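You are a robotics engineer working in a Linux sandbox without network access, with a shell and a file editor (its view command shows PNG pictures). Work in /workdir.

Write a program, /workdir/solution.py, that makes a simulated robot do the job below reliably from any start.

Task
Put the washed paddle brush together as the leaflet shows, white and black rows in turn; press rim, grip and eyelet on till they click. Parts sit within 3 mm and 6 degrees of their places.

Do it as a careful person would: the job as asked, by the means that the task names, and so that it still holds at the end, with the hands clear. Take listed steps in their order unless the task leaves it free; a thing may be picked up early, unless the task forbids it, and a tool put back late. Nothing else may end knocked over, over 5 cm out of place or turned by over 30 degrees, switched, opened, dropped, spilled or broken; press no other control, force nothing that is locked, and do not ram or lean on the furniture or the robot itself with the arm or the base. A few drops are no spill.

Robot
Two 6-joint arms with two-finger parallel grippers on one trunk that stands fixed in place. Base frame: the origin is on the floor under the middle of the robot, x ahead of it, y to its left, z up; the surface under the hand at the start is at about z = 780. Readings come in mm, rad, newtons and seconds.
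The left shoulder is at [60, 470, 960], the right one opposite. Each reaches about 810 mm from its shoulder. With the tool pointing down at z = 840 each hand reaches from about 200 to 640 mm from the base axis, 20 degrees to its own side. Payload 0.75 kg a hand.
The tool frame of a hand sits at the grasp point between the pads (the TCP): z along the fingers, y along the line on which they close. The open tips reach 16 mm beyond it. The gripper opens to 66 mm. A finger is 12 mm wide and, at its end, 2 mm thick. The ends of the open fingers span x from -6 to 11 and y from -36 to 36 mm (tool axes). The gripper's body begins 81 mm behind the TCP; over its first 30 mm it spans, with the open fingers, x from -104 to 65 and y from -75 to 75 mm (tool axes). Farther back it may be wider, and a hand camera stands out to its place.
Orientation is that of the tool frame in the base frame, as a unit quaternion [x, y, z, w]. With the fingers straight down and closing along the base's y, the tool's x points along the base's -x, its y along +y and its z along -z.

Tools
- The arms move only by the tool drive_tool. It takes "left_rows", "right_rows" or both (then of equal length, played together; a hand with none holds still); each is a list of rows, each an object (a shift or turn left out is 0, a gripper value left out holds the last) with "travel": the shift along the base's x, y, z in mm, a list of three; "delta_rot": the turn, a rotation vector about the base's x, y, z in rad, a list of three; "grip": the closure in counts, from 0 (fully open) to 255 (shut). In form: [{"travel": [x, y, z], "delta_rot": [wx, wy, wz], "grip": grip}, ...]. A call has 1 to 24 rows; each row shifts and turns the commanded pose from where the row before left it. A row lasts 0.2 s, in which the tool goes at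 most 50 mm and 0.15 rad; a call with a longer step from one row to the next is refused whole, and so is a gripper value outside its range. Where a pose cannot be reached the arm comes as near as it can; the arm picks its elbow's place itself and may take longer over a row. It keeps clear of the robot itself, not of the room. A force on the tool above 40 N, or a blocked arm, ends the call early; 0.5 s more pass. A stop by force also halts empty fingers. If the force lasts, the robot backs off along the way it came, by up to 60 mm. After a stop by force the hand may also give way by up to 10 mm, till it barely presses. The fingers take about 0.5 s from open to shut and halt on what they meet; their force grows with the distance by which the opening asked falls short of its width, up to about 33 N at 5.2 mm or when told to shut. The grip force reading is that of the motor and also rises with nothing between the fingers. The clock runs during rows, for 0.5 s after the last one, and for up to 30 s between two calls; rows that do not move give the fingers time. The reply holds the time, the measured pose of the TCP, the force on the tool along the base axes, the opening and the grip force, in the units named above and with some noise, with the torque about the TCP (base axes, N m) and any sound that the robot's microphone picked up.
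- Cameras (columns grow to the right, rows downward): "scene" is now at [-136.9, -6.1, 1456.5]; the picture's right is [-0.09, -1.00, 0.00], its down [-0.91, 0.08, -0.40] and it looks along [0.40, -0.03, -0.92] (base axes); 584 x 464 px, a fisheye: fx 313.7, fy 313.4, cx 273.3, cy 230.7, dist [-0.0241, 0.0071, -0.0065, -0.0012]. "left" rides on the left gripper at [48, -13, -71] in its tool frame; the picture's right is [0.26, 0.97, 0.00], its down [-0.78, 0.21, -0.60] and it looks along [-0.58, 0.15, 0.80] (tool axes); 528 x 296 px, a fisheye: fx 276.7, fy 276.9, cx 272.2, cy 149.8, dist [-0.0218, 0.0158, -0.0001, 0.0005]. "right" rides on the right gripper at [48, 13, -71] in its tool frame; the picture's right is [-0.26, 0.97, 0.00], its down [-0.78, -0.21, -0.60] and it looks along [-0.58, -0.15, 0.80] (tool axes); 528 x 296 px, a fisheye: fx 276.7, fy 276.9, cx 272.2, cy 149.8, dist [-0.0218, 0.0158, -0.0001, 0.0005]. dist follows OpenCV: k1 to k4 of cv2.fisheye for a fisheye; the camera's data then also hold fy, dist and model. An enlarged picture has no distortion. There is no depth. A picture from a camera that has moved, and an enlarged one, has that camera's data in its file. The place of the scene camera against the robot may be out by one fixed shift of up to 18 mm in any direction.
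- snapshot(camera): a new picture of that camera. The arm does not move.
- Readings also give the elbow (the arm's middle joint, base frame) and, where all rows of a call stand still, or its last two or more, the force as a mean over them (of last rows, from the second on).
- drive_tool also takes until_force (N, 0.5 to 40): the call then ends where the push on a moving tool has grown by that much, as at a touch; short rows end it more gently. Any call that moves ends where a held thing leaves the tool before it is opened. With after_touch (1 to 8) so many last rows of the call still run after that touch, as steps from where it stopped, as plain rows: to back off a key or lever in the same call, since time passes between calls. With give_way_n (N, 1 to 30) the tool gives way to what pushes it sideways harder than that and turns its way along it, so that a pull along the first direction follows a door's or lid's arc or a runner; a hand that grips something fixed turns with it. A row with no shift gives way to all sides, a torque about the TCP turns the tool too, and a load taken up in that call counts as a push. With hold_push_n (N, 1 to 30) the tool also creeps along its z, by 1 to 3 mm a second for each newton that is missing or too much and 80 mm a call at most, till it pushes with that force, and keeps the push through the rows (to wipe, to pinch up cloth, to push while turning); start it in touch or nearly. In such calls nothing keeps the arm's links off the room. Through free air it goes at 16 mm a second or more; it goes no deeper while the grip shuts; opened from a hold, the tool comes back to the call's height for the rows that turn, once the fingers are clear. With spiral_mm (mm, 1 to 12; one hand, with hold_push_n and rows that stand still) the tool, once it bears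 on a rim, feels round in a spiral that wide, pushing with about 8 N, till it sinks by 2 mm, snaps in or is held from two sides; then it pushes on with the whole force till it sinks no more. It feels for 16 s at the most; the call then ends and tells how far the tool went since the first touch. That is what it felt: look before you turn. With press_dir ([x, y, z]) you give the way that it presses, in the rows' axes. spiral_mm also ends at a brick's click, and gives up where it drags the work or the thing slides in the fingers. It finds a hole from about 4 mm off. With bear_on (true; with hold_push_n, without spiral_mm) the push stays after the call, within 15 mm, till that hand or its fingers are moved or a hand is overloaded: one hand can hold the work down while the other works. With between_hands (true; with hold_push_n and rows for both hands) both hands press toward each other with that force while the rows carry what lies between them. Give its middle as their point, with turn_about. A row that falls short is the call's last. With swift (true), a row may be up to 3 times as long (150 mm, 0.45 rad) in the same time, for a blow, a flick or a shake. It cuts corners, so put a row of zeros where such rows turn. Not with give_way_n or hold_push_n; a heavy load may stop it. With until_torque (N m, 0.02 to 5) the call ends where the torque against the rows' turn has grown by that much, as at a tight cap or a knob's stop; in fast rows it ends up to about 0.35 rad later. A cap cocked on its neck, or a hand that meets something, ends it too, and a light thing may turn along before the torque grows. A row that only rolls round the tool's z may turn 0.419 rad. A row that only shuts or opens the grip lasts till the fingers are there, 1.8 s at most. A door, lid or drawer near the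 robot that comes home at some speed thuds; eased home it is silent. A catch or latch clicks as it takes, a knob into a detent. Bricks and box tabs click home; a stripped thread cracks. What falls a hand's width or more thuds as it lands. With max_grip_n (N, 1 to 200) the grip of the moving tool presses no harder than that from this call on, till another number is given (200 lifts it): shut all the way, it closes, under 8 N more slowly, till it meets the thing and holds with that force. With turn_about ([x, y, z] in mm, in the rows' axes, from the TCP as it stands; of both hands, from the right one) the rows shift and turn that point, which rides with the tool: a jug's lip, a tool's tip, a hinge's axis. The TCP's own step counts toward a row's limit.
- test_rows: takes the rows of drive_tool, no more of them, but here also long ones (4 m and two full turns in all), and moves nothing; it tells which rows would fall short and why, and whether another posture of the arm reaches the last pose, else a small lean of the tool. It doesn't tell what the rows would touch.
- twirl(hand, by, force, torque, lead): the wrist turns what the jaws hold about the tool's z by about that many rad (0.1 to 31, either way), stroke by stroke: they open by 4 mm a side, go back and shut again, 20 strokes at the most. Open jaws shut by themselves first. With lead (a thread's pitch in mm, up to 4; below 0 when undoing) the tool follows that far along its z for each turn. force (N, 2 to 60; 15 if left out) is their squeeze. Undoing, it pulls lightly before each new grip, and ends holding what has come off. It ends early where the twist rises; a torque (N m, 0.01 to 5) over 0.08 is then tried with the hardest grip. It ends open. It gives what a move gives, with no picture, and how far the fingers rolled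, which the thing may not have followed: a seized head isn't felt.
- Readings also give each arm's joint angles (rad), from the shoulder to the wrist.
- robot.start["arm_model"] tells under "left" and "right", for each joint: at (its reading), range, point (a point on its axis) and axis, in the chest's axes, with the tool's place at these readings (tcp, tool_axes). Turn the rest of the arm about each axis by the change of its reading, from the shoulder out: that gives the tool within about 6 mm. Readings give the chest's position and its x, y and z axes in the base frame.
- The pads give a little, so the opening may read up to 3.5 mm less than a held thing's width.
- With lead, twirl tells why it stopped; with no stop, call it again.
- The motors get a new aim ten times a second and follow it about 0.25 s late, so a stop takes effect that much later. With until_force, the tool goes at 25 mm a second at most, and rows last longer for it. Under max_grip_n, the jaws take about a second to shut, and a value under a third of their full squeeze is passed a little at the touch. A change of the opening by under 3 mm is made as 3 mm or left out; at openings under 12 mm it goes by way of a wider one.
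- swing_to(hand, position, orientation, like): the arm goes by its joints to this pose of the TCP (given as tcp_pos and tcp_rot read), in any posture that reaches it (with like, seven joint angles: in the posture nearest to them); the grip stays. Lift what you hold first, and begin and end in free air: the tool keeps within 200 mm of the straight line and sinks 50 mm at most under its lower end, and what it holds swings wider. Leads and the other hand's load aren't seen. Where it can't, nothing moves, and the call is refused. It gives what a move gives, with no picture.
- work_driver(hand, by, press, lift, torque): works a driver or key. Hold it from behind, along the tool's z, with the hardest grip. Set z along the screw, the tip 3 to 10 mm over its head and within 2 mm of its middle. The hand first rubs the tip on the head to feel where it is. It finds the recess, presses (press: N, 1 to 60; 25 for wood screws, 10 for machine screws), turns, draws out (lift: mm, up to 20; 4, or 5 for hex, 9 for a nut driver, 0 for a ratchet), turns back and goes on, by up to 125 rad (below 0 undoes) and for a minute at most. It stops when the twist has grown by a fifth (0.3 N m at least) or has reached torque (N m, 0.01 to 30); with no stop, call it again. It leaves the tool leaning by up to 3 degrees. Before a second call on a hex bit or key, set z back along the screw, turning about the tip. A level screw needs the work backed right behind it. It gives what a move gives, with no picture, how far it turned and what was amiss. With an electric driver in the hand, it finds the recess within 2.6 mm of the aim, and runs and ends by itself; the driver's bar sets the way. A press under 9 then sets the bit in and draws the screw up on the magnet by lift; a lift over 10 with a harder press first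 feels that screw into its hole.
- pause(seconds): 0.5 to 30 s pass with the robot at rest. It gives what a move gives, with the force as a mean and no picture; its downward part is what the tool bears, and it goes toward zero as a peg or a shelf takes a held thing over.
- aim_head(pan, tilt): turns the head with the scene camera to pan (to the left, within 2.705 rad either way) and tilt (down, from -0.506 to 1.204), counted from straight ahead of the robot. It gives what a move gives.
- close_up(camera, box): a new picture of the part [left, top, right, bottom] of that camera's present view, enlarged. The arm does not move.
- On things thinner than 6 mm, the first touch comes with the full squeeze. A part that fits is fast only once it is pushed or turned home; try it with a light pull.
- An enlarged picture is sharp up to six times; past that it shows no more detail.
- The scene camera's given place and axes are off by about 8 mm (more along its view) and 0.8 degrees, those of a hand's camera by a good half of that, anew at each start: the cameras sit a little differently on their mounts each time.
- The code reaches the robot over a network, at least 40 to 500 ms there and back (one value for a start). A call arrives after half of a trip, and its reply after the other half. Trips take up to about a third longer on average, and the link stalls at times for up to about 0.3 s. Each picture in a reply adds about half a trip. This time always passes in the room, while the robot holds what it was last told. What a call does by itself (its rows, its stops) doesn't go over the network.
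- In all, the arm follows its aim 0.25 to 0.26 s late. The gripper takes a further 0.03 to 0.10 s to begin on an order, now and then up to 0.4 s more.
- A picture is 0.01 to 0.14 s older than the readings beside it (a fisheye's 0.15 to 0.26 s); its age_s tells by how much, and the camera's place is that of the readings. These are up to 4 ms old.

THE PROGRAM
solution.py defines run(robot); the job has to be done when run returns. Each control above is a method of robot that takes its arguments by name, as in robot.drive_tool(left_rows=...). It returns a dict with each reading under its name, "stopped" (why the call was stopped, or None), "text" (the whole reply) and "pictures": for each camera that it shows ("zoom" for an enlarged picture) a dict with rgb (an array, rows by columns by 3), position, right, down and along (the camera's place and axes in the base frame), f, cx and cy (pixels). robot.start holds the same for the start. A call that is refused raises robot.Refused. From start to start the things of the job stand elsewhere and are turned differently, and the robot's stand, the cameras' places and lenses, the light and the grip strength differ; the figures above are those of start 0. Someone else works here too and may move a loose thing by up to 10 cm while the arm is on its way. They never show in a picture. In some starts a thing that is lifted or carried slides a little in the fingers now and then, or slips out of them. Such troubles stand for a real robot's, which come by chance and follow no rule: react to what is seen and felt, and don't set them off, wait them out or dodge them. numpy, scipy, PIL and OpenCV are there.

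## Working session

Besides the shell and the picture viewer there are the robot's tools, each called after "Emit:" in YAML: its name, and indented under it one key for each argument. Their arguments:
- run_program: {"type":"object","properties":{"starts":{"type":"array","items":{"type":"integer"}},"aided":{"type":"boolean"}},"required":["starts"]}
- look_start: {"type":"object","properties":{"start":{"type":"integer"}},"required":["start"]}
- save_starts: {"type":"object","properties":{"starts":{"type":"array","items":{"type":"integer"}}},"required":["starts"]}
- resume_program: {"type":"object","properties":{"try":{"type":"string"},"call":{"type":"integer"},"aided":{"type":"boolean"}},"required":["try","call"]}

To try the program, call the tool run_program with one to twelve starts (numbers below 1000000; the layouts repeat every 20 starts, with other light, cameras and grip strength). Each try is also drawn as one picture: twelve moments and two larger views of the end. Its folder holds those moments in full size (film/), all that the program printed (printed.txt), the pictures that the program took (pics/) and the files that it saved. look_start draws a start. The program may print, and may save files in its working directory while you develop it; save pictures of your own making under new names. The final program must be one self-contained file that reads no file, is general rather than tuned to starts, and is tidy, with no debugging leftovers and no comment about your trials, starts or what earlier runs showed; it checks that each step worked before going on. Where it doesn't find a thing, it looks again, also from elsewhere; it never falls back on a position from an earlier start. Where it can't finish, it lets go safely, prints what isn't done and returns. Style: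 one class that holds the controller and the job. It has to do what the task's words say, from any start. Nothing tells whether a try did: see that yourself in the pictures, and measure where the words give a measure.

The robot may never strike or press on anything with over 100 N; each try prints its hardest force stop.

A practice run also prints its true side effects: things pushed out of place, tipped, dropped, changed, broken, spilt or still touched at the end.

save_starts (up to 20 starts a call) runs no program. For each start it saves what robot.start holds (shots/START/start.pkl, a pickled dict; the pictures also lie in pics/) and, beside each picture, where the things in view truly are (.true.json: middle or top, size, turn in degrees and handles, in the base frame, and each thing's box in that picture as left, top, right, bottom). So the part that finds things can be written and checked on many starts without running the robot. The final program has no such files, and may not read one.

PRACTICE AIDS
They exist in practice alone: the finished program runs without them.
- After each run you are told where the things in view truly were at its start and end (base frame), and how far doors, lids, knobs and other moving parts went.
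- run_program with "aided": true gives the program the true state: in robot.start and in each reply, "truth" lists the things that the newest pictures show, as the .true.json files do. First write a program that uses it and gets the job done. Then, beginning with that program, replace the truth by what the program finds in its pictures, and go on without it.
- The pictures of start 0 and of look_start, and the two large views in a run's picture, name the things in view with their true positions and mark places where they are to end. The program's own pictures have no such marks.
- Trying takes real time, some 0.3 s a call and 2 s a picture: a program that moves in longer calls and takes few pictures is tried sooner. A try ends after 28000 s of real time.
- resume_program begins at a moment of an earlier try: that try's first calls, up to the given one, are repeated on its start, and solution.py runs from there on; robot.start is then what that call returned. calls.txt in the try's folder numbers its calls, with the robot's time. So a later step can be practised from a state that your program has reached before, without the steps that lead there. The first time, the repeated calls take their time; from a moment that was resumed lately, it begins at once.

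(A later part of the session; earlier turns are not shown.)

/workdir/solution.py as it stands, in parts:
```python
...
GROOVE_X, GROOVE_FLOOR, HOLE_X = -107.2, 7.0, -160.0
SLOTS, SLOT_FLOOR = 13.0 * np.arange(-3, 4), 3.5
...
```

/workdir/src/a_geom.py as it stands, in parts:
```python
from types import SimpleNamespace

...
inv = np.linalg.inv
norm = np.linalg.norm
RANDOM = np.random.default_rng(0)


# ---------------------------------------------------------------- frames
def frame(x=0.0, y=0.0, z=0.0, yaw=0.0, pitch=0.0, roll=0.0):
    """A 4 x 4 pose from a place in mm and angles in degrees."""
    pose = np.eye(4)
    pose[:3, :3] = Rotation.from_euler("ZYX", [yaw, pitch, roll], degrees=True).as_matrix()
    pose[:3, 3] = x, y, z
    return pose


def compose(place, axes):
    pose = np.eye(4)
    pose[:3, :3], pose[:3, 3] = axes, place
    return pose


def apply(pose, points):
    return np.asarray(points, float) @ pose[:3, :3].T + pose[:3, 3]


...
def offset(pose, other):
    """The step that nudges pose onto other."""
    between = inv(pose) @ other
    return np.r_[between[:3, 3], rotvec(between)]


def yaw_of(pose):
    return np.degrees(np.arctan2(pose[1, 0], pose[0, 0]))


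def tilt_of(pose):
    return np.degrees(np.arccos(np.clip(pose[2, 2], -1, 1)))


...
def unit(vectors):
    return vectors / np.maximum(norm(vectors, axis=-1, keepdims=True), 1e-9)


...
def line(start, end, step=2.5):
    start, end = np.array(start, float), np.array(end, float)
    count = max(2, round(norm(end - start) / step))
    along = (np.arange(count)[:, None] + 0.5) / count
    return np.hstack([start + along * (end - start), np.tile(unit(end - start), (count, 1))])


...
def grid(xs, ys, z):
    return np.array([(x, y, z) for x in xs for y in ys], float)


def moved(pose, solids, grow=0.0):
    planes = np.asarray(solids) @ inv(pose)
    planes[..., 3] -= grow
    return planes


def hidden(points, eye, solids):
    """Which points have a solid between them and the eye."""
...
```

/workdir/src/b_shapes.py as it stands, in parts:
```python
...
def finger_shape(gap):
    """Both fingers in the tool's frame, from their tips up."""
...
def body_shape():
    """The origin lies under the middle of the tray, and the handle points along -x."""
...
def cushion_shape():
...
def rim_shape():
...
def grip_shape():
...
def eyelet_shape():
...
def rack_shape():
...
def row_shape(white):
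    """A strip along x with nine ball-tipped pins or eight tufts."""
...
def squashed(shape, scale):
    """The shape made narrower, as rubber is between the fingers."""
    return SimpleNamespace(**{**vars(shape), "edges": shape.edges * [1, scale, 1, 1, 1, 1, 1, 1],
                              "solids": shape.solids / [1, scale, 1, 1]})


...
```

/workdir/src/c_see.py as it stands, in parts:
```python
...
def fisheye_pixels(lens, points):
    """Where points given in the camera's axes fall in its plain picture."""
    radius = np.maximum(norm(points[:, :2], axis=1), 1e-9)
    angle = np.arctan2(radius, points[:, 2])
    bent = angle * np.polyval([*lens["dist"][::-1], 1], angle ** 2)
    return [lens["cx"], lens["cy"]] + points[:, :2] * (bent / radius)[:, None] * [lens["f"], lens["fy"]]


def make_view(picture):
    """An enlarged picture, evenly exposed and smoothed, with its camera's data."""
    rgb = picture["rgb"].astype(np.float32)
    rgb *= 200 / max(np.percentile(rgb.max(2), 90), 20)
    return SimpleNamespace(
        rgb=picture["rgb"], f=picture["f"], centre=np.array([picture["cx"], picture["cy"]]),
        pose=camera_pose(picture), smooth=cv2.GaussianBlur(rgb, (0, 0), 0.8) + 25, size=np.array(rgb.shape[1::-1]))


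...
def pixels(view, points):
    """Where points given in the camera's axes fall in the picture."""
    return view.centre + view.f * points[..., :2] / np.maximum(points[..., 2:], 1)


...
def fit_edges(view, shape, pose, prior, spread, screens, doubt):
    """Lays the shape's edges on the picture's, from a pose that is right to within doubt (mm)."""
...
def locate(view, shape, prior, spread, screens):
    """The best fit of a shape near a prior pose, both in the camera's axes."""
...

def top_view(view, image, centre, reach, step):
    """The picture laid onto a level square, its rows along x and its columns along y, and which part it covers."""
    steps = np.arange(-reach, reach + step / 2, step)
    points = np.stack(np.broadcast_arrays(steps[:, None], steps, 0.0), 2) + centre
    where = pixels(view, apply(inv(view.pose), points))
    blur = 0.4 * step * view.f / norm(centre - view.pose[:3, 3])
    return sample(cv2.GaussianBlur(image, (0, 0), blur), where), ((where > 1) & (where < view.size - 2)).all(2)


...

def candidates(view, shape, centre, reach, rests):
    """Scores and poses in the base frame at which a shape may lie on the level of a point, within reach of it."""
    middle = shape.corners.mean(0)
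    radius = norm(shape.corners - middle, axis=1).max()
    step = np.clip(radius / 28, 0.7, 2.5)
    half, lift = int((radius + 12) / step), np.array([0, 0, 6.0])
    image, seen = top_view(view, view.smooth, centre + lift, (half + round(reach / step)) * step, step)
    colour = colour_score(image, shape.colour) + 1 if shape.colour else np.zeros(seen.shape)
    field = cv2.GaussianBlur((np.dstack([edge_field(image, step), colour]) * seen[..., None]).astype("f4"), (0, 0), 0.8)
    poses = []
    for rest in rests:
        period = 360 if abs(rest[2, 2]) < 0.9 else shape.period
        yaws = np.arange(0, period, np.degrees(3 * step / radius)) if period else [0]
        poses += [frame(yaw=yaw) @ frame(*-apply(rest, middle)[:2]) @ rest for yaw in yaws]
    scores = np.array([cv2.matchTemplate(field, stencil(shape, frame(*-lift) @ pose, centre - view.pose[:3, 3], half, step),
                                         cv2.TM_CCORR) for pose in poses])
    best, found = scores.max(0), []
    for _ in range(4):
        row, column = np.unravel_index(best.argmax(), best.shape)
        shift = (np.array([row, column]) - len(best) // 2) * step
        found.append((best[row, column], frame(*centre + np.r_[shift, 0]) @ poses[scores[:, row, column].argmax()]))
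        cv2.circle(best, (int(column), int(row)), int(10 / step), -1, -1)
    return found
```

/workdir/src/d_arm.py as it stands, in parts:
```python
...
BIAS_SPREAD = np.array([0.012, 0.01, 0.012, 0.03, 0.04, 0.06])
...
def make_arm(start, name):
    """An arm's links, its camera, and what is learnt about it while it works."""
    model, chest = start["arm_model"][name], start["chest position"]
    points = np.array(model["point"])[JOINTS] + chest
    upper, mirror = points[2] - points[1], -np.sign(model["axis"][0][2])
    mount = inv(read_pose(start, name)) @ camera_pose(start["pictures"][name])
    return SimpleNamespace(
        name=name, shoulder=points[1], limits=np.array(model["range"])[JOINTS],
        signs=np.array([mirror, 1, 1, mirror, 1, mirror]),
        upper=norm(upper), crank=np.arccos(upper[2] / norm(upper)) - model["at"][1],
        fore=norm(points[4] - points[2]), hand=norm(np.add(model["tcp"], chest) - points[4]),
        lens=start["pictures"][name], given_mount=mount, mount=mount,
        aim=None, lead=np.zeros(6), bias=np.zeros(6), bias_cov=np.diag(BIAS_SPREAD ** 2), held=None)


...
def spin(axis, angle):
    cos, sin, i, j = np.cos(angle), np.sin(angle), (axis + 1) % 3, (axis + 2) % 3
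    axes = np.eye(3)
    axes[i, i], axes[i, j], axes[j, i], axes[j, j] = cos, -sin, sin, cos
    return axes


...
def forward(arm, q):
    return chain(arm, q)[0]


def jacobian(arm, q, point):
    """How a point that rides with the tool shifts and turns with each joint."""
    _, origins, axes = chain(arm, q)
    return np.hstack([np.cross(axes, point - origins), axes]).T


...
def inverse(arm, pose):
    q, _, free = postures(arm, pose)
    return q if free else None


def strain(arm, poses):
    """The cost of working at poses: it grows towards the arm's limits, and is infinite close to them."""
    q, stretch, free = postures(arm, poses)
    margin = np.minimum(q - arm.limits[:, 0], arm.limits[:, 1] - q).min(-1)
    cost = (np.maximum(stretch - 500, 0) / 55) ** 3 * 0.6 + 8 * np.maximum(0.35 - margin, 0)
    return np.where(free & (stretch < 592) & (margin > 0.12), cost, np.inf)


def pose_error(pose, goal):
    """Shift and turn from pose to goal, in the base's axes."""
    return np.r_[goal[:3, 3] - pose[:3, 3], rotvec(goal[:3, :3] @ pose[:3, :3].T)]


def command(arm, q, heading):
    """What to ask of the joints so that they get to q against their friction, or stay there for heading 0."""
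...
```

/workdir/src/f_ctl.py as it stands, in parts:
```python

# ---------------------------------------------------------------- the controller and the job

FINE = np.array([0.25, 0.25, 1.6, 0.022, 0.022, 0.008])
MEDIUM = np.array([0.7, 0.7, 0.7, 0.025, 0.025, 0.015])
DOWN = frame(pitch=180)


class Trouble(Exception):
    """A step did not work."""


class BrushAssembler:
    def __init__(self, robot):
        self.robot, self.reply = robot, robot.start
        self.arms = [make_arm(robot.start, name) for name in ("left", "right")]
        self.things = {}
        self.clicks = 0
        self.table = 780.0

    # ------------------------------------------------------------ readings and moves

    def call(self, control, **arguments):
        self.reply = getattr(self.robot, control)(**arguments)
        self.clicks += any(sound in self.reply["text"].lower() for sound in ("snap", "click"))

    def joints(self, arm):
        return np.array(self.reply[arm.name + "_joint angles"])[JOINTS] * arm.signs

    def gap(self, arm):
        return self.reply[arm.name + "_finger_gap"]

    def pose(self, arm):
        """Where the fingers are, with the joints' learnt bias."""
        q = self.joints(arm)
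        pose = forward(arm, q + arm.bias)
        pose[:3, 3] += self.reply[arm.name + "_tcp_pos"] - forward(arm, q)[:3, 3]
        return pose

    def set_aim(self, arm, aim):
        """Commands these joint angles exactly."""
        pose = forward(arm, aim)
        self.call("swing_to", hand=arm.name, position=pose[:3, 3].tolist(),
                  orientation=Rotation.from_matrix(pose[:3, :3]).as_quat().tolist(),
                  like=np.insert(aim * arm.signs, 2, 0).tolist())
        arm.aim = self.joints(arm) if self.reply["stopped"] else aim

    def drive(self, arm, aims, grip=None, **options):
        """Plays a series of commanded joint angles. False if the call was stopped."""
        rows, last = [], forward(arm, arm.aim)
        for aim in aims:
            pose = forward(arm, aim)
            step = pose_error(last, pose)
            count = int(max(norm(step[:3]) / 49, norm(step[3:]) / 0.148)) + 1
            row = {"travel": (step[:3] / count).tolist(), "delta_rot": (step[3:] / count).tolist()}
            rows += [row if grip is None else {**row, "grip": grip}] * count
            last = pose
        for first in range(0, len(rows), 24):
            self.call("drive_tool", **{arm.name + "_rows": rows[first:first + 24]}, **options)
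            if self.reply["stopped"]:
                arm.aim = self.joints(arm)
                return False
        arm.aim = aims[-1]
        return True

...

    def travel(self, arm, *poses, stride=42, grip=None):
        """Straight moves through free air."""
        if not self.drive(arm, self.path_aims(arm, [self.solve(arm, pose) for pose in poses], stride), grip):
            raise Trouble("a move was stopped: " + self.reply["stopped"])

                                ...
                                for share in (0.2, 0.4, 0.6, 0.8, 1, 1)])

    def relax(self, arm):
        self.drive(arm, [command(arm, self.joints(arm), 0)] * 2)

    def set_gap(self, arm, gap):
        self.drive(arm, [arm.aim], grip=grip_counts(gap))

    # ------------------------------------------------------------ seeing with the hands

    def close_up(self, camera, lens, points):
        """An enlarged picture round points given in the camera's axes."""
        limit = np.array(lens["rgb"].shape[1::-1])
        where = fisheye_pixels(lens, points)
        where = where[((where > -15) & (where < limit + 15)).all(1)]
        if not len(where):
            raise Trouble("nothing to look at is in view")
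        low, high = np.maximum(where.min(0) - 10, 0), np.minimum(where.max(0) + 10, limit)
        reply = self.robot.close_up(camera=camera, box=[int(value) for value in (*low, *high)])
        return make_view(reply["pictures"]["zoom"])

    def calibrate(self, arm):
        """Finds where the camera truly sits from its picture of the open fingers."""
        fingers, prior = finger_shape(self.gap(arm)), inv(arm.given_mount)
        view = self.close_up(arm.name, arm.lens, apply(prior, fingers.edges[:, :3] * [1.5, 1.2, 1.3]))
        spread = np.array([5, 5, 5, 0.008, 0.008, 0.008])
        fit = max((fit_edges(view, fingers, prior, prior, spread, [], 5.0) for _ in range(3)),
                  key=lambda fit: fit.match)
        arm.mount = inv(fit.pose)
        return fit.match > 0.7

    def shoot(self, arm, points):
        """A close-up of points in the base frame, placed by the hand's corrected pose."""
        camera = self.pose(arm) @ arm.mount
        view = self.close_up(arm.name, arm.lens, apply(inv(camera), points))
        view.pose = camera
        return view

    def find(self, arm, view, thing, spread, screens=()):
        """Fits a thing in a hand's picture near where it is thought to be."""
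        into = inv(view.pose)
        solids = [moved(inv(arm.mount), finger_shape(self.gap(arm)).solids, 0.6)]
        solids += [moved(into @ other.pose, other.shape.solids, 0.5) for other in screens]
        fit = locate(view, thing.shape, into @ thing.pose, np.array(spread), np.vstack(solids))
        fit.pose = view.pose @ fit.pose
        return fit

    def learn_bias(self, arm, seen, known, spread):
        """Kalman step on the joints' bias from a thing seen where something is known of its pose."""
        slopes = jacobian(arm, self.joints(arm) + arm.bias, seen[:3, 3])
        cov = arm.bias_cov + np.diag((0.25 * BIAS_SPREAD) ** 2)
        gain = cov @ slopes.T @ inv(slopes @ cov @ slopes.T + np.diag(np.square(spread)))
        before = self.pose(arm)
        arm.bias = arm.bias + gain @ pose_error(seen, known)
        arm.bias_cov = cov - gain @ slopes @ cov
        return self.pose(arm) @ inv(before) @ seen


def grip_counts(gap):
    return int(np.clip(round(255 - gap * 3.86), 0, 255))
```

```bash
cd /workdir; cat > src/e_parts.py <<'E'


# ---------------------------------------------------------------- how the parts are held and where they go

DOWN = frame(pitch=180)
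TIP = np.array([0.0, 0.0, 16.0])
ENDS, ALL_ROUND = (0, 180), range(0, 360, 30)
CLICK_TRAVEL = 1.3


def tool_pose(yaw, back, height, lean):
    """The tool with its tips at a height over the origin, set back towards its camera, and leaning away from it."""
    lift = 4 * abs(np.sin(np.radians(lean)))
    return frame(yaw=yaw) @ frame(-back, 0, height + lift) @ DOWN @ frame(pitch=lean) @ frame(*-TIP)


def grasp_table(places, yaws, height, ideal_lean=5):
    """Tool poses in a part's frame, with their widths and costs. A place is x, set-back, width and cost."""
    rows = [(frame(x) @ tool_pose(yaw, back, height, lean), width,
             cost + ((lean - ideal_lean) / (30 if lean > ideal_lean else 22)) ** 2)
            for x, back, width, cost in places for yaw in yaws for lean in range(-40, 41, 10)]
    poses, widths, costs = map(np.array, zip(*rows))
    return SimpleNamespace(poses=poses, widths=widths, costs=costs)


def make_thing(name, shape, grasps=None, home=None, yaws=ENDS, depth=0.0, presses=None, slack=1.0):
    """A thing on the table. It goes home in the brush's frame at any of the yaws, entering depth above that."""
    return SimpleNamespace(
        name=name, shape=shape, grasps=grasps, presses=presses, depth=depth, slack=slack,
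        seats=None if home is None else np.array([home @ frame(yaw=yaw) for yaw in yaws]),
        pose=None, host=None, seat=None, seen_by=None, absent=[],
        shunned=None if grasps is None else np.zeros(len(grasps.costs)))


def make_body():
    places = [(-72, 0, 23, 0), (-25, 0, 58, 1), (30, 0, 58, 3), (-120, 0, 27, 3), (-155, 0, 27, 5)]
    return make_thing("body", body_shape(), grasp_table(places, ENDS, 2))


def make_parts():
    """The parts in the leaflet's order."""
    cushion = make_thing("cushion", cushion_shape(), grasp_table([(0, 15, 50, 0), (0, 33, 50, 2)], ENDS, 4.5),
                         frame(z=4), depth=3)
    rows = [make_thing(f"row {slot + 1}", row_shape(slot % 2 == 0), grasp_table([(0, 0, 34, 0)], (90, -90), 12.5, 12),
                       frame(SLOTS[slot], 0, 7.5, 90), depth=6.5, slack=2) for slot in (0, 2, 4, 6, 1, 3, 5)]
    rim = make_thing("rim", rim_shape(), grasp_table([(0, 10, 58, 0), (0, 30, 58, 2)], ENDS, 3), frame(z=7),
                     depth=7, presses=grasp_table([(0, 0, 45, 0), (0, 18, 45, 3)], ENDS, 10, 0))
    grip = make_thing("grip", grip_shape(), grasp_table([(0, 0, 15, 0), (0, 18, 15, 1.5)], ENDS, 5.5),
                      frame(GROOVE_X, 0, 6.7), depth=4.3,
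                      presses=grasp_table([(0, 0, 0, 0), (0, 12, 0, 3)], ALL_ROUND, 11.7, 0))
    eyelet = make_thing("eyelet", eyelet_shape(), grasp_table([(0, 0, 17.5, 0)], ALL_ROUND, 10.6, 10),
                        frame(HOLE_X, 0, 1), ALL_ROUND, depth=10,
                        presses=grasp_table([(0, 0, 8, 0)], ALL_ROUND, 15.5, 0))
    return [cushion, *rows, rim, grip, eyelet]


def opening_for(width):
    return np.minimum(width + np.where(width < 30, 16, 13), 66)


def corners_of(thing):
    return apply(thing.pose, thing.shape.corners)


def middle_of(thing):
    return corners_of(thing).mean(0)


def radius_of(thing):
    return norm(thing.shape.corners[:, :2] - thing.shape.corners[:, :2].mean(0), axis=1).max()


def distance_to(thing, points):
    """How far points are from a thing, up to 10 mm."""
    local, distance = apply(inv(thing.pose), points), np.full(points.shape[:-1], 10.0)
    near = ((local > thing.shape.corners.min(0) - 10) & (local < thing.shape.corners.max(0) + [10, 10, 30])).all(-1)
    solids = thing.shape.solids
    distance[near] = (solids[..., :3] @ local[near].T + solids[..., 3:]).max(1).min(0).clip(max=10)
    return distance


def crowding(poses, widths, obstacles, floor):
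    """The cost of having the hand at poses, shut to widths and opened from them, among obstacles on a floor."""
    def placed(points):
        return points @ poses[:, :3, :3].transpose(0, 2, 1) + poses[:, None, :3, 3]

    up, across, outer, side, wide = (values.ravel() for values in np.meshgrid(
        [0, 4, 9, 15, 24, 36], np.linspace(0, 1, 5), [0, 1], [-1, 1], [False, True]))
    gaps = np.where(wide, opening_for(widths)[:, None], widths[:, None])
    fingers = placed(np.stack(np.broadcast_arrays(
        across * (9.9 + 0.548 * up) - 4.9 - 0.37 * up,
        side * (gaps / 2 + 0.098 * up + outer * (1.7 + 0.351 * up)), 16 - up), -1))
    hand = placed(np.vstack([grid(np.linspace(-104, 65, 8), np.linspace(-75, 75, 7), -81),
                             grid((30, 70), (-30, 0, 30), -62)]))
    room = np.minimum(fingers[..., 2].min(1) - floor + 2, hand[..., 2].min(1) - floor - 10)
    for thing in obstacles:
        room = np.minimum(room, np.minimum(distance_to(thing, fingers).min(1), 2 * distance_to(thing, hand).min(1) - 12))
    heights = hand[..., 2] - floor
    overhang = (hand[..., 0] - 0.7 * heights).max(1) - poses[:, 0, 3]
    cost = 6 * np.exp(-room.clip(min=-3) / 1.5) + 0.05 * (48 - heights.min(1)).clip(min=0)
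    return np.where(room > -3, cost + 0.02 * (overhang - 30).clip(min=0), np.inf)
E
python3 - <<'E'
s=open('/workdir/src/f_ctl.py').read()
a=s.index('    # ------------------------------------------------------------ readings and moves')
b=s.index('    # ------------------------------------------------------------ seeing with the hands')
c=s.index('    def learn_bias');d=s.index('def grip_counts')
moves=s[a:b];bias=s[c:d].rstrip()+'\n'
moves=moves.replace('''        self.reply = getattr(self.robot, control)(**arguments)
        self.clicks += any(sound in self.reply["text"].lower() for sound in ("snap", "click"))
''','''        """Uses a control, keeping its readings and counting the clicks that it hears."""
        reply = getattr(self.robot, control)(**arguments)
        if "left_tcp_pos" in reply:
            self.reply = reply
        heard = [line for line in reply["text"].splitlines() if line.startswith("heard")]
        self.clicks += any("snap" in line or "click" in line for line in heard)
        return reply
''')
moves=moves.replace('''        rows, last = [], forward(arm, arm.aim)
''','''        rows, last = [], forward(arm, arm.aim)
        shut = {} if gap is None else {"grip": int(np.clip(round(255 - gap * 3.86), 0, 255))}
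''').replace('aims, grip=None, **options','aims, gap=None').replace('''            row = {"travel": (step[:3] / count).tolist(), "delta_rot": (step[3:] / count).tolist()}
            rows += [row if grip is None else {**row, "grip": grip}] * count
''','''            rows += [{"travel": (step[:3] / count).tolist(), "delta_rot": (step[3:] / count).tolist(), **shut}] * count
''').replace(', **options)',')').replace('stride=42, grip=None','stride=42, gap=None').replace('stride), grip):','stride), gap):')
moves=moves.replace('''        self.drive(arm, [arm.aim], grip=grip_counts(gap))
''','''        self.drive(arm, [command(arm, self.joints(arm), 0)], gap)

    def within_reach(self, arm, pose, height):
        """The pose raised to a height, and drawn towards the shoulder as far as the arm needs it."""
        pose = raised(pose, max(height - pose[2, 3], 0))
        inwards = frame(*unit((arm.shoulder - pose[:3, 3]) * [1, 1, 0]) * 5)
        for _ in range(12):
            if inverse(arm, pose) is not None:
                break
            pose = inwards @ pose
        return pose

    def rise(self, arm, height):
        """Straight up, slowly at first."""
        start = self.pose(arm)
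        self.travel(arm, self.within_reach(arm, start, start[2, 3] + min(height, 12)), stride=4)
        if height > 12:
            self.travel(arm, self.within_reach(arm, start, start[2, 3] + height), stride=15)

    def go_to(self, arm, pose, gap=None):
        """To a pose by way of the cruising height, once the other arm is out of the way."""
        for other in self.arms:
            if other is not arm:
                self.park(other)
        self.cruise(arm, pose, gap)

    def cruise(self, arm, pose, gap=None):
        start, height = self.pose(arm), TABLE + CRUISE
        up = [self.within_reach(arm, start, height)] if start[2, 3] < height - 10 else []
        over = [self.within_reach(arm, pose, height)] if pose[2, 3] < height - 10 else []
        arm.parked = False
        self.travel(arm, *up, *over, pose, stride=30 if arm.held else 42, gap=gap)

    def park(self, arm):
        if not arm.parked:
            pose = frame(280, np.copysign(450, arm.shoulder[1]), TABLE + 220) @ DOWN
            if arm.aim is not None:
                self.cruise(arm, pose)
            self.set_aim(arm, inverse(arm, pose))
            arm.parked = True
''')
head='''

# ---------------------------------------------------------------- the controller and the job

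TABLE, CRUISE = 780.0, 78.0
MOVE_COST = 3.0

# Tolerances of a move and spreads of a look: three shifts in mm and three turns in rad.
FINE = np.array([0.3, 0.3, 1.6, 0.022, 0.022, 0.008])
MEDIUM = np.array([0.7, 0.7, 0.7, 0.025, 0.025, 0.015])
ROUGH = np.array([3.0, 3.0, 6.0, 0.09, 0.09, 0.07])
LOOSE = np.array([4.0, 4.0, 2.0, 0.02, 0.02, 0.03])
NEAR = np.array([1.8, 1.8, 0.7, 0.008, 0.008, 0.015])
IN_HAND = np.array([1.2, 1.2, 1.0, 0.025, 0.025, 0.02])
SLID = np.array([3.0, 3.0, 3.0, 0.12, 0.12, 0.1])


class Trouble(Exception):
    """A step did not work. If a thing was missed, the trouble names it."""

    def __init__(self, message, missing=None):
        super().__init__(message)
        self.missing = missing


class BrushAssembler:
    def __init__(self, robot):
        self.robot, self.reply = robot, robot.start
        self.arms = [make_arm(robot.start, name) for name in ("left", "right")]
        self.body, self.rack, self.parts = make_body(), make_thing("rack", rack_shape()), make_parts()
        self.clicks = 0
        self.scene_shift = None
        self.bare = None

    @property
    def things(self):
        """All that lies about: the parts that are fitted have become one with the body."""
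        return [thing for thing in (self.body, self.rack, *self.parts) if thing.pose is not None]

    def move_thing(self, thing, pose):
        thing.pose = pose
        for other in self.things:
            if other.host is thing:
                other.pose = pose @ other.seat

    def neighbours(self, thing, margin):
        return [other for other in self.things if other is not thing and
                norm(middle_of(other) - middle_of(thing)) < radius_of(other) + radius_of(thing) + margin]

'''
see='''    # ------------------------------------------------------------ seeing with the hands

    def close_up(self, camera, lens, points):
        """An enlarged picture round points given in the camera's axes."""
        limit = np.array(lens["rgb"].shape[1::-1])
        where = fisheye_pixels(lens, points).clip(0, limit)
        low, high = np.maximum(where.min(0) - 10, 0), np.minimum(where.max(0) + 10, limit)
        reply = self.call("close_up", camera=camera, box=[int(value) for value in (*low, *high)])
        return make_view(reply["pictures"]["zoom"])

    def calibrate(self, arm):
        """Finds where the camera truly sits from its picture of the open fingers."""
        fingers, prior = finger_shape(self.gap(arm)), inv(arm.given_mount)
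        view = self.close_up(arm.name, arm.lens, apply(prior, fingers.edges[:, :3] * [1.5, 1.2, 1.3]))
        spread = np.array([5, 5, 5, 0.008, 0.008, 0.008])
        fit = max((fit_edges(view, fingers, prior, prior, spread, [], 5.0) for _ in range(3)),
                  key=lambda fit: fit.match)
        arm.mount = inv(fit.pose)
        return fit.match > 0.7

    def shoot(self, arm, thing, margin, within=np.inf):
        """A close-up of a thing, or of what of it lies within a distance of the tool."""
        tool = self.pose(arm)
        if arm.held:
            arm.held.pose = tool @ arm.in_hand
        points = apply(thing.pose, thing.shape.edges[::2, :3])
        distance = norm(points - tool[:3, 3], axis=1)
        points = np.vstack([points[distance < max(within, distance.min() + 30)] + shift
                            for shift in grid((-margin, margin), (-margin, margin), 0)])
        if arm.held and within < np.inf:
            points = np.vstack([points, corners_of(arm.held)])
        camera = tool @ arm.mount
        points = apply(inv(camera), points)
        seen = in_picture(arm.lens, points, -15)
        view = self.close_up(arm.name, arm.lens, points[seen] if seen.any() else points)
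        view.pose = camera
        return view

    def screens(self, arm, view, thing):
        """What may hide a thing from a hand's camera, as solids in the camera's axes."""
        solids = [moved(inv(arm.mount), finger_shape(self.gap(arm)).solids, 0.6)]
        if thing is not arm.held:
            solids += [moved(inv(view.pose) @ other.pose, other.shape.solids, 0.4) for other in self.neighbours(thing, 40)
                       if other is arm.held or (other.host or other).seen_by is arm and other is not thing.host]
        return np.vstack(solids)

    def fit(self, arm, view, thing, spread, prior=None):
        """Fits a thing in a hand's picture near where it is thought to be."""
        shape, prior = thing.shape, thing.pose if prior is None else prior
        if thing is arm.held and shape.colour == "red":
            shape = squashed(shape, (self.gap(arm) + 0.4) / (2 * shape.corners[:, 1].max()))
        fit = locate(view, shape, inv(view.pose) @ prior, spread, self.screens(arm, view, thing))
        fit.pose = view.pose @ fit.pose
        return fit

    def look(self, arm, thing, spread, within=np.inf):
        """Corrects the pose of a thing that has been sighted, and of what the hand holds."""
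        view = self.shoot(arm, thing, spread[0] + 2, within)
        if arm.held:
            self.check_held(arm, view)
        fit = self.fit(arm, view, thing, spread)
        if fit.share > 0.07:
            if fit.match < 0.42:
                raise Trouble(f"the {thing.name} is not where it was")
            self.move_thing(thing, fit.pose)
        return view

    def holding(self, arm):
        return arm.held is not None and self.gap(arm) > arm.width - 5

    def check_held(self, arm, view=None):
        """Measures how the part sits between the fingers, in case it has slid."""
        part = arm.held
        if not self.holding(arm):
            raise Trouble(f"the {part.name} has left the fingers")
        fit = view and self.fit(arm, view, part, IN_HAND)
        if not fit or fit.match < arm.held_match - 0.12 or fit.share < 0.2:
            view = self.shoot(arm, part, 6)
            fit = max((self.fit(arm, view, part, spread) for spread in (IN_HAND, SLID)),
                      key=lambda fit: fit.match - 0.01 * norm(offset(part.pose, fit.pose)[:3]))
            arm.held_match = fit.match
        if fit.match < 0.35:
            raise Trouble(f"the {part.name} sits askew in the fingers")
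        part.pose, arm.in_hand = fit.pose, inv(self.pose(arm)) @ fit.pose

    def vantage(self, arm, thing, tool, height, reach):
        """A pose near the tool's next one from which the camera sees most of a thing and of the ground round it."""
        points = apply(thing.pose, thing.shape.edges[:, :3])[::len(thing.shape.edges) // 60]
        points += np.c_[RANDOM.uniform(-reach, reach, (len(points), 2)) * 0.6, np.zeros(len(points))]
        solids = finger_shape(self.gap(arm) if arm.held else 66).solids
        attitudes = [(0, tool[:3, :3])]
        if arm.held:
            solids = np.vstack([solids, moved(arm.in_hand, arm.held.shape.solids)])
        else:
            attitudes += [(0.1, tool_pose(yaw_of(tool), 0, 0, lean)[:3, :3]) for lean in (5, 25)]
        options = []
        for (cost, attitude), yaw, x, y, z in product(attitudes, range(-135, 181, 45), (-30, 10, 50, 110),
                                                      (0, -65, 65), (0, 40)):
            axes = spin(2, np.radians(yaw)) @ attitude
            tips = apply(frame(*middle_of(thing)[:2], TABLE + height, yaw_of(axes)), (x, y, z))
            options.append((cost + abs(yaw) / 200 + abs(y) / 200 + (z + abs(x - 10)) / 120, compose(tips - axes @ TIP, axes)))
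        costs, poses = map(np.array, zip(*options))
        costs = costs + 0.3 * strain(arm, poses) + 0.01 * (poses[:, 0, 3] - points[:, 0].max()).clip(min=0)
        best = np.inf, None
        for index in np.argsort(costs):
            if costs[index] >= best[0]:
                break
            local = apply(inv(poses[index]), points)
            seen = in_picture(arm.lens, apply(inv(arm.mount), local), 5) & ~hidden(local, arm.mount[:3, 3], solids)
            best = min(best, (costs[index] + 8 * (1 - seen.mean()), index))
        if best[1] is None:
            raise Trouble(f"the {thing.name} is too far to be looked at", thing)
        return poses[best[1]]

    def search(self, arm, view, thing, reach):
        """The best fit of a thing that lies in any way within reach of where it is thought to be."""
        centre, screens = np.r_[middle_of(thing)[:2], corners_of(thing)[:, 2].min()], self.screens(arm, view, thing)
        levels = (0,) if thing.seen_by is arm and thing.shape.colour else (-27, -13, 0, 8)
        found = [option for level in levels for option in
                 candidates(view, thing.shape, centre + [0, 0, level], reach, screens)]
        found.sort(key=lambda option: -option[0])
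        fits = [self.fit(arm, view, thing, ROUGH, like(thing.shape, pose, thing.pose)) for _, pose in found[:3]]
        return max(fits, key=lambda fit: fit.match * min(fit.share / 0.2, 1))

    def sight(self, arm, thing, tool):
        """Goes and finds a thing with the hand's camera; if it is not there, looks for it from higher up."""
        for height, reach in ((62, 40), (170, 130), (62, 25)):
            self.go_to(arm, self.vantage(arm, thing, tool, height, reach), None if arm.held else 66)
            view = self.shoot(arm, thing, reach)
            fit = self.search(arm, view, thing, reach)
            if fit.match > 0.55 and fit.share > 0.15:
                self.adopt(arm, view, thing, fit.pose)
                if reach < 100:
                    return
            elif reach != 40:
                break
        raise Trouble(f"the {thing.name} was not found", thing)

    def adopt(self, arm, view, thing, pose):
        """Takes over a sighting, with what it tells about the arm, the scene camera and the things close by."""
        others = [other for other in self.neighbours(thing, 15) if other is not arm.held and not other.host]
        shift = apply(pose, thing.shape.corners).mean(0) - middle_of(thing)
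        self.move_thing(thing, pose)
        thing.seen_by = arm
        for other in [] if arm.held else others:
            prior = frame(*shift) @ other.pose if norm(shift) < 45 else other.pose
            fit = self.fit(arm, view, other, ROUGH * [2, 2, 1, 1, 1, 1], prior)
            if fit.match > 0.6 and fit.share > 0.25:
                self.move_thing(other, fit.pose)
                other.seen_by = arm
        if thing in (self.body, self.rack) and tilt_of(pose) < 9:
            change = self.learn_bias(arm, pose)
            for other in (thing, *others):
                self.move_thing(other, change @ other.pose)
            shift += apply(change, pose[:3, 3]) - pose[:3, 3]
        if self.scene_shift is None and norm(shift[:2]) < 45:
            self.scene_shift = shift * [1, 1, 0]
            for other in self.things:
                if other.seen_by is None and not other.host:
                    self.move_thing(other, frame(*self.scene_shift) @ other.pose)

    def learn_bias(self, arm, seen):
        """Kalman step on the joints' bias from a thing that lies flat on the table. Gives the change of what is seen."""
        slopes = jacobian(arm, self.joints(arm) + arm.bias, seen[:3, 3])
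        cov = arm.bias_cov + np.diag((0.25 * BIAS_SPREAD) ** 2)
        gain = cov @ slopes.T @ inv(slopes @ cov @ slopes.T + np.diag(np.square([25, 25, 2, 0.005, 0.005, 0.05])))
        before = self.pose(arm)
        arm.bias = arm.bias + gain @ pose_error(seen, on_table(seen))
        arm.bias_cov = cov - gain @ slopes @ cov
        return self.pose(arm) @ inv(before)
'''
open('/workdir/src/f_ctl.py','w').write(head+moves+see)

s=open('/workdir/src/a_geom.py').read()
s=s.replace('from types import','from itertools import product\nfrom types import').replace('''def yaw_of(pose):''','''def raised(pose, height):
    return frame(z=height) @ pose


def on_table(pose):
    return frame(pose[0, 3], pose[1, 3], TABLE, yaw_of(pose))


def yaw_of(pose):''').replace('RANDOM = np.random.default_rng(0)\n','RANDOM = np.random.default_rng(0)\nTABLE = 780.0\n')
open('/workdir/src/a_geom.py','w').write(s)
s=open('/workdir/src/f_ctl.py').read().replace('TABLE, CRUISE = 780.0, 78.0','CRUISE = 78.0');open('/workdir/src/f_ctl.py','w').write(s)
s=open('/workdir/src/d_arm.py').read().replace('''bias_cov=np.diag(BIAS_SPREAD ** 2), held=None)''','''bias_cov=np.diag(BIAS_SPREAD ** 2), parked=False,
        held=None, in_hand=None, width=None, held_match=None, origin=None)''');open('/workdir/src/d_arm.py','w').write(s)
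s=open('/workdir/src/c_see.py').read()
s=s.replace('''def make_view(''','''def in_picture(lens, points, border):
    where = fisheye_pixels(lens, points)
    return ((where > border) & (where < np.array(lens["rgb"].shape[1::-1]) - border)).all(1)


def make_view(''')
s=s.replace('def top_view(view, image, centre, reach, step):','def top_view(view, image, centre, reach, step, screens=()):')
s=s.replace('''    points = np.stack(np.broadcast_arrays(steps[:, None], steps, 0.0), 2) + centre
    where = pixels(view, apply(inv(view.pose), points))
''','''    points = apply(inv(view.pose), np.stack(np.broadcast_arrays(steps[:, None], steps, 0.0), 2) + centre)
    where, coarse = pixels(view, points), points[::3, ::3]
    covered = hidden(coarse.reshape(-1, 3), np.zeros(3), screens).reshape(coarse.shape[:2])
    seen = ((where > 1) & (where < view.size - 2)).all(2) & (cv2.resize(covered.astype("f4"), where.shape[:2]) == 0)
''').replace('''where), ((where > 1) & (where < view.size - 2)).all(2)''','where), seen')
s=s.replace('def candidates(view, shape, centre, reach, rests):','def candidates(view, shape, centre, reach, screens=()):').replace('for rest in rests:','for rest in shape.rests:').replace('round(reach / step)) * step, step)','round(reach / step)) * step, step, screens)')
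s+='''

def like(shape, pose, other):
    """Of the poses that look like this one, the nearest to another."""
    if not shape.period and abs(pose[2, 2]) < 0.9:
        return pose
    options = [pose @ frame(yaw=yaw) for yaw in range(0, 360, shape.period or 5)]
    return max(options, key=lambda option: np.sum(option[:3, :3] * other[:3, :3]))
'''
open('/workdir/src/c_see.py','w').write(s)
E
```

```text
(no output)
```

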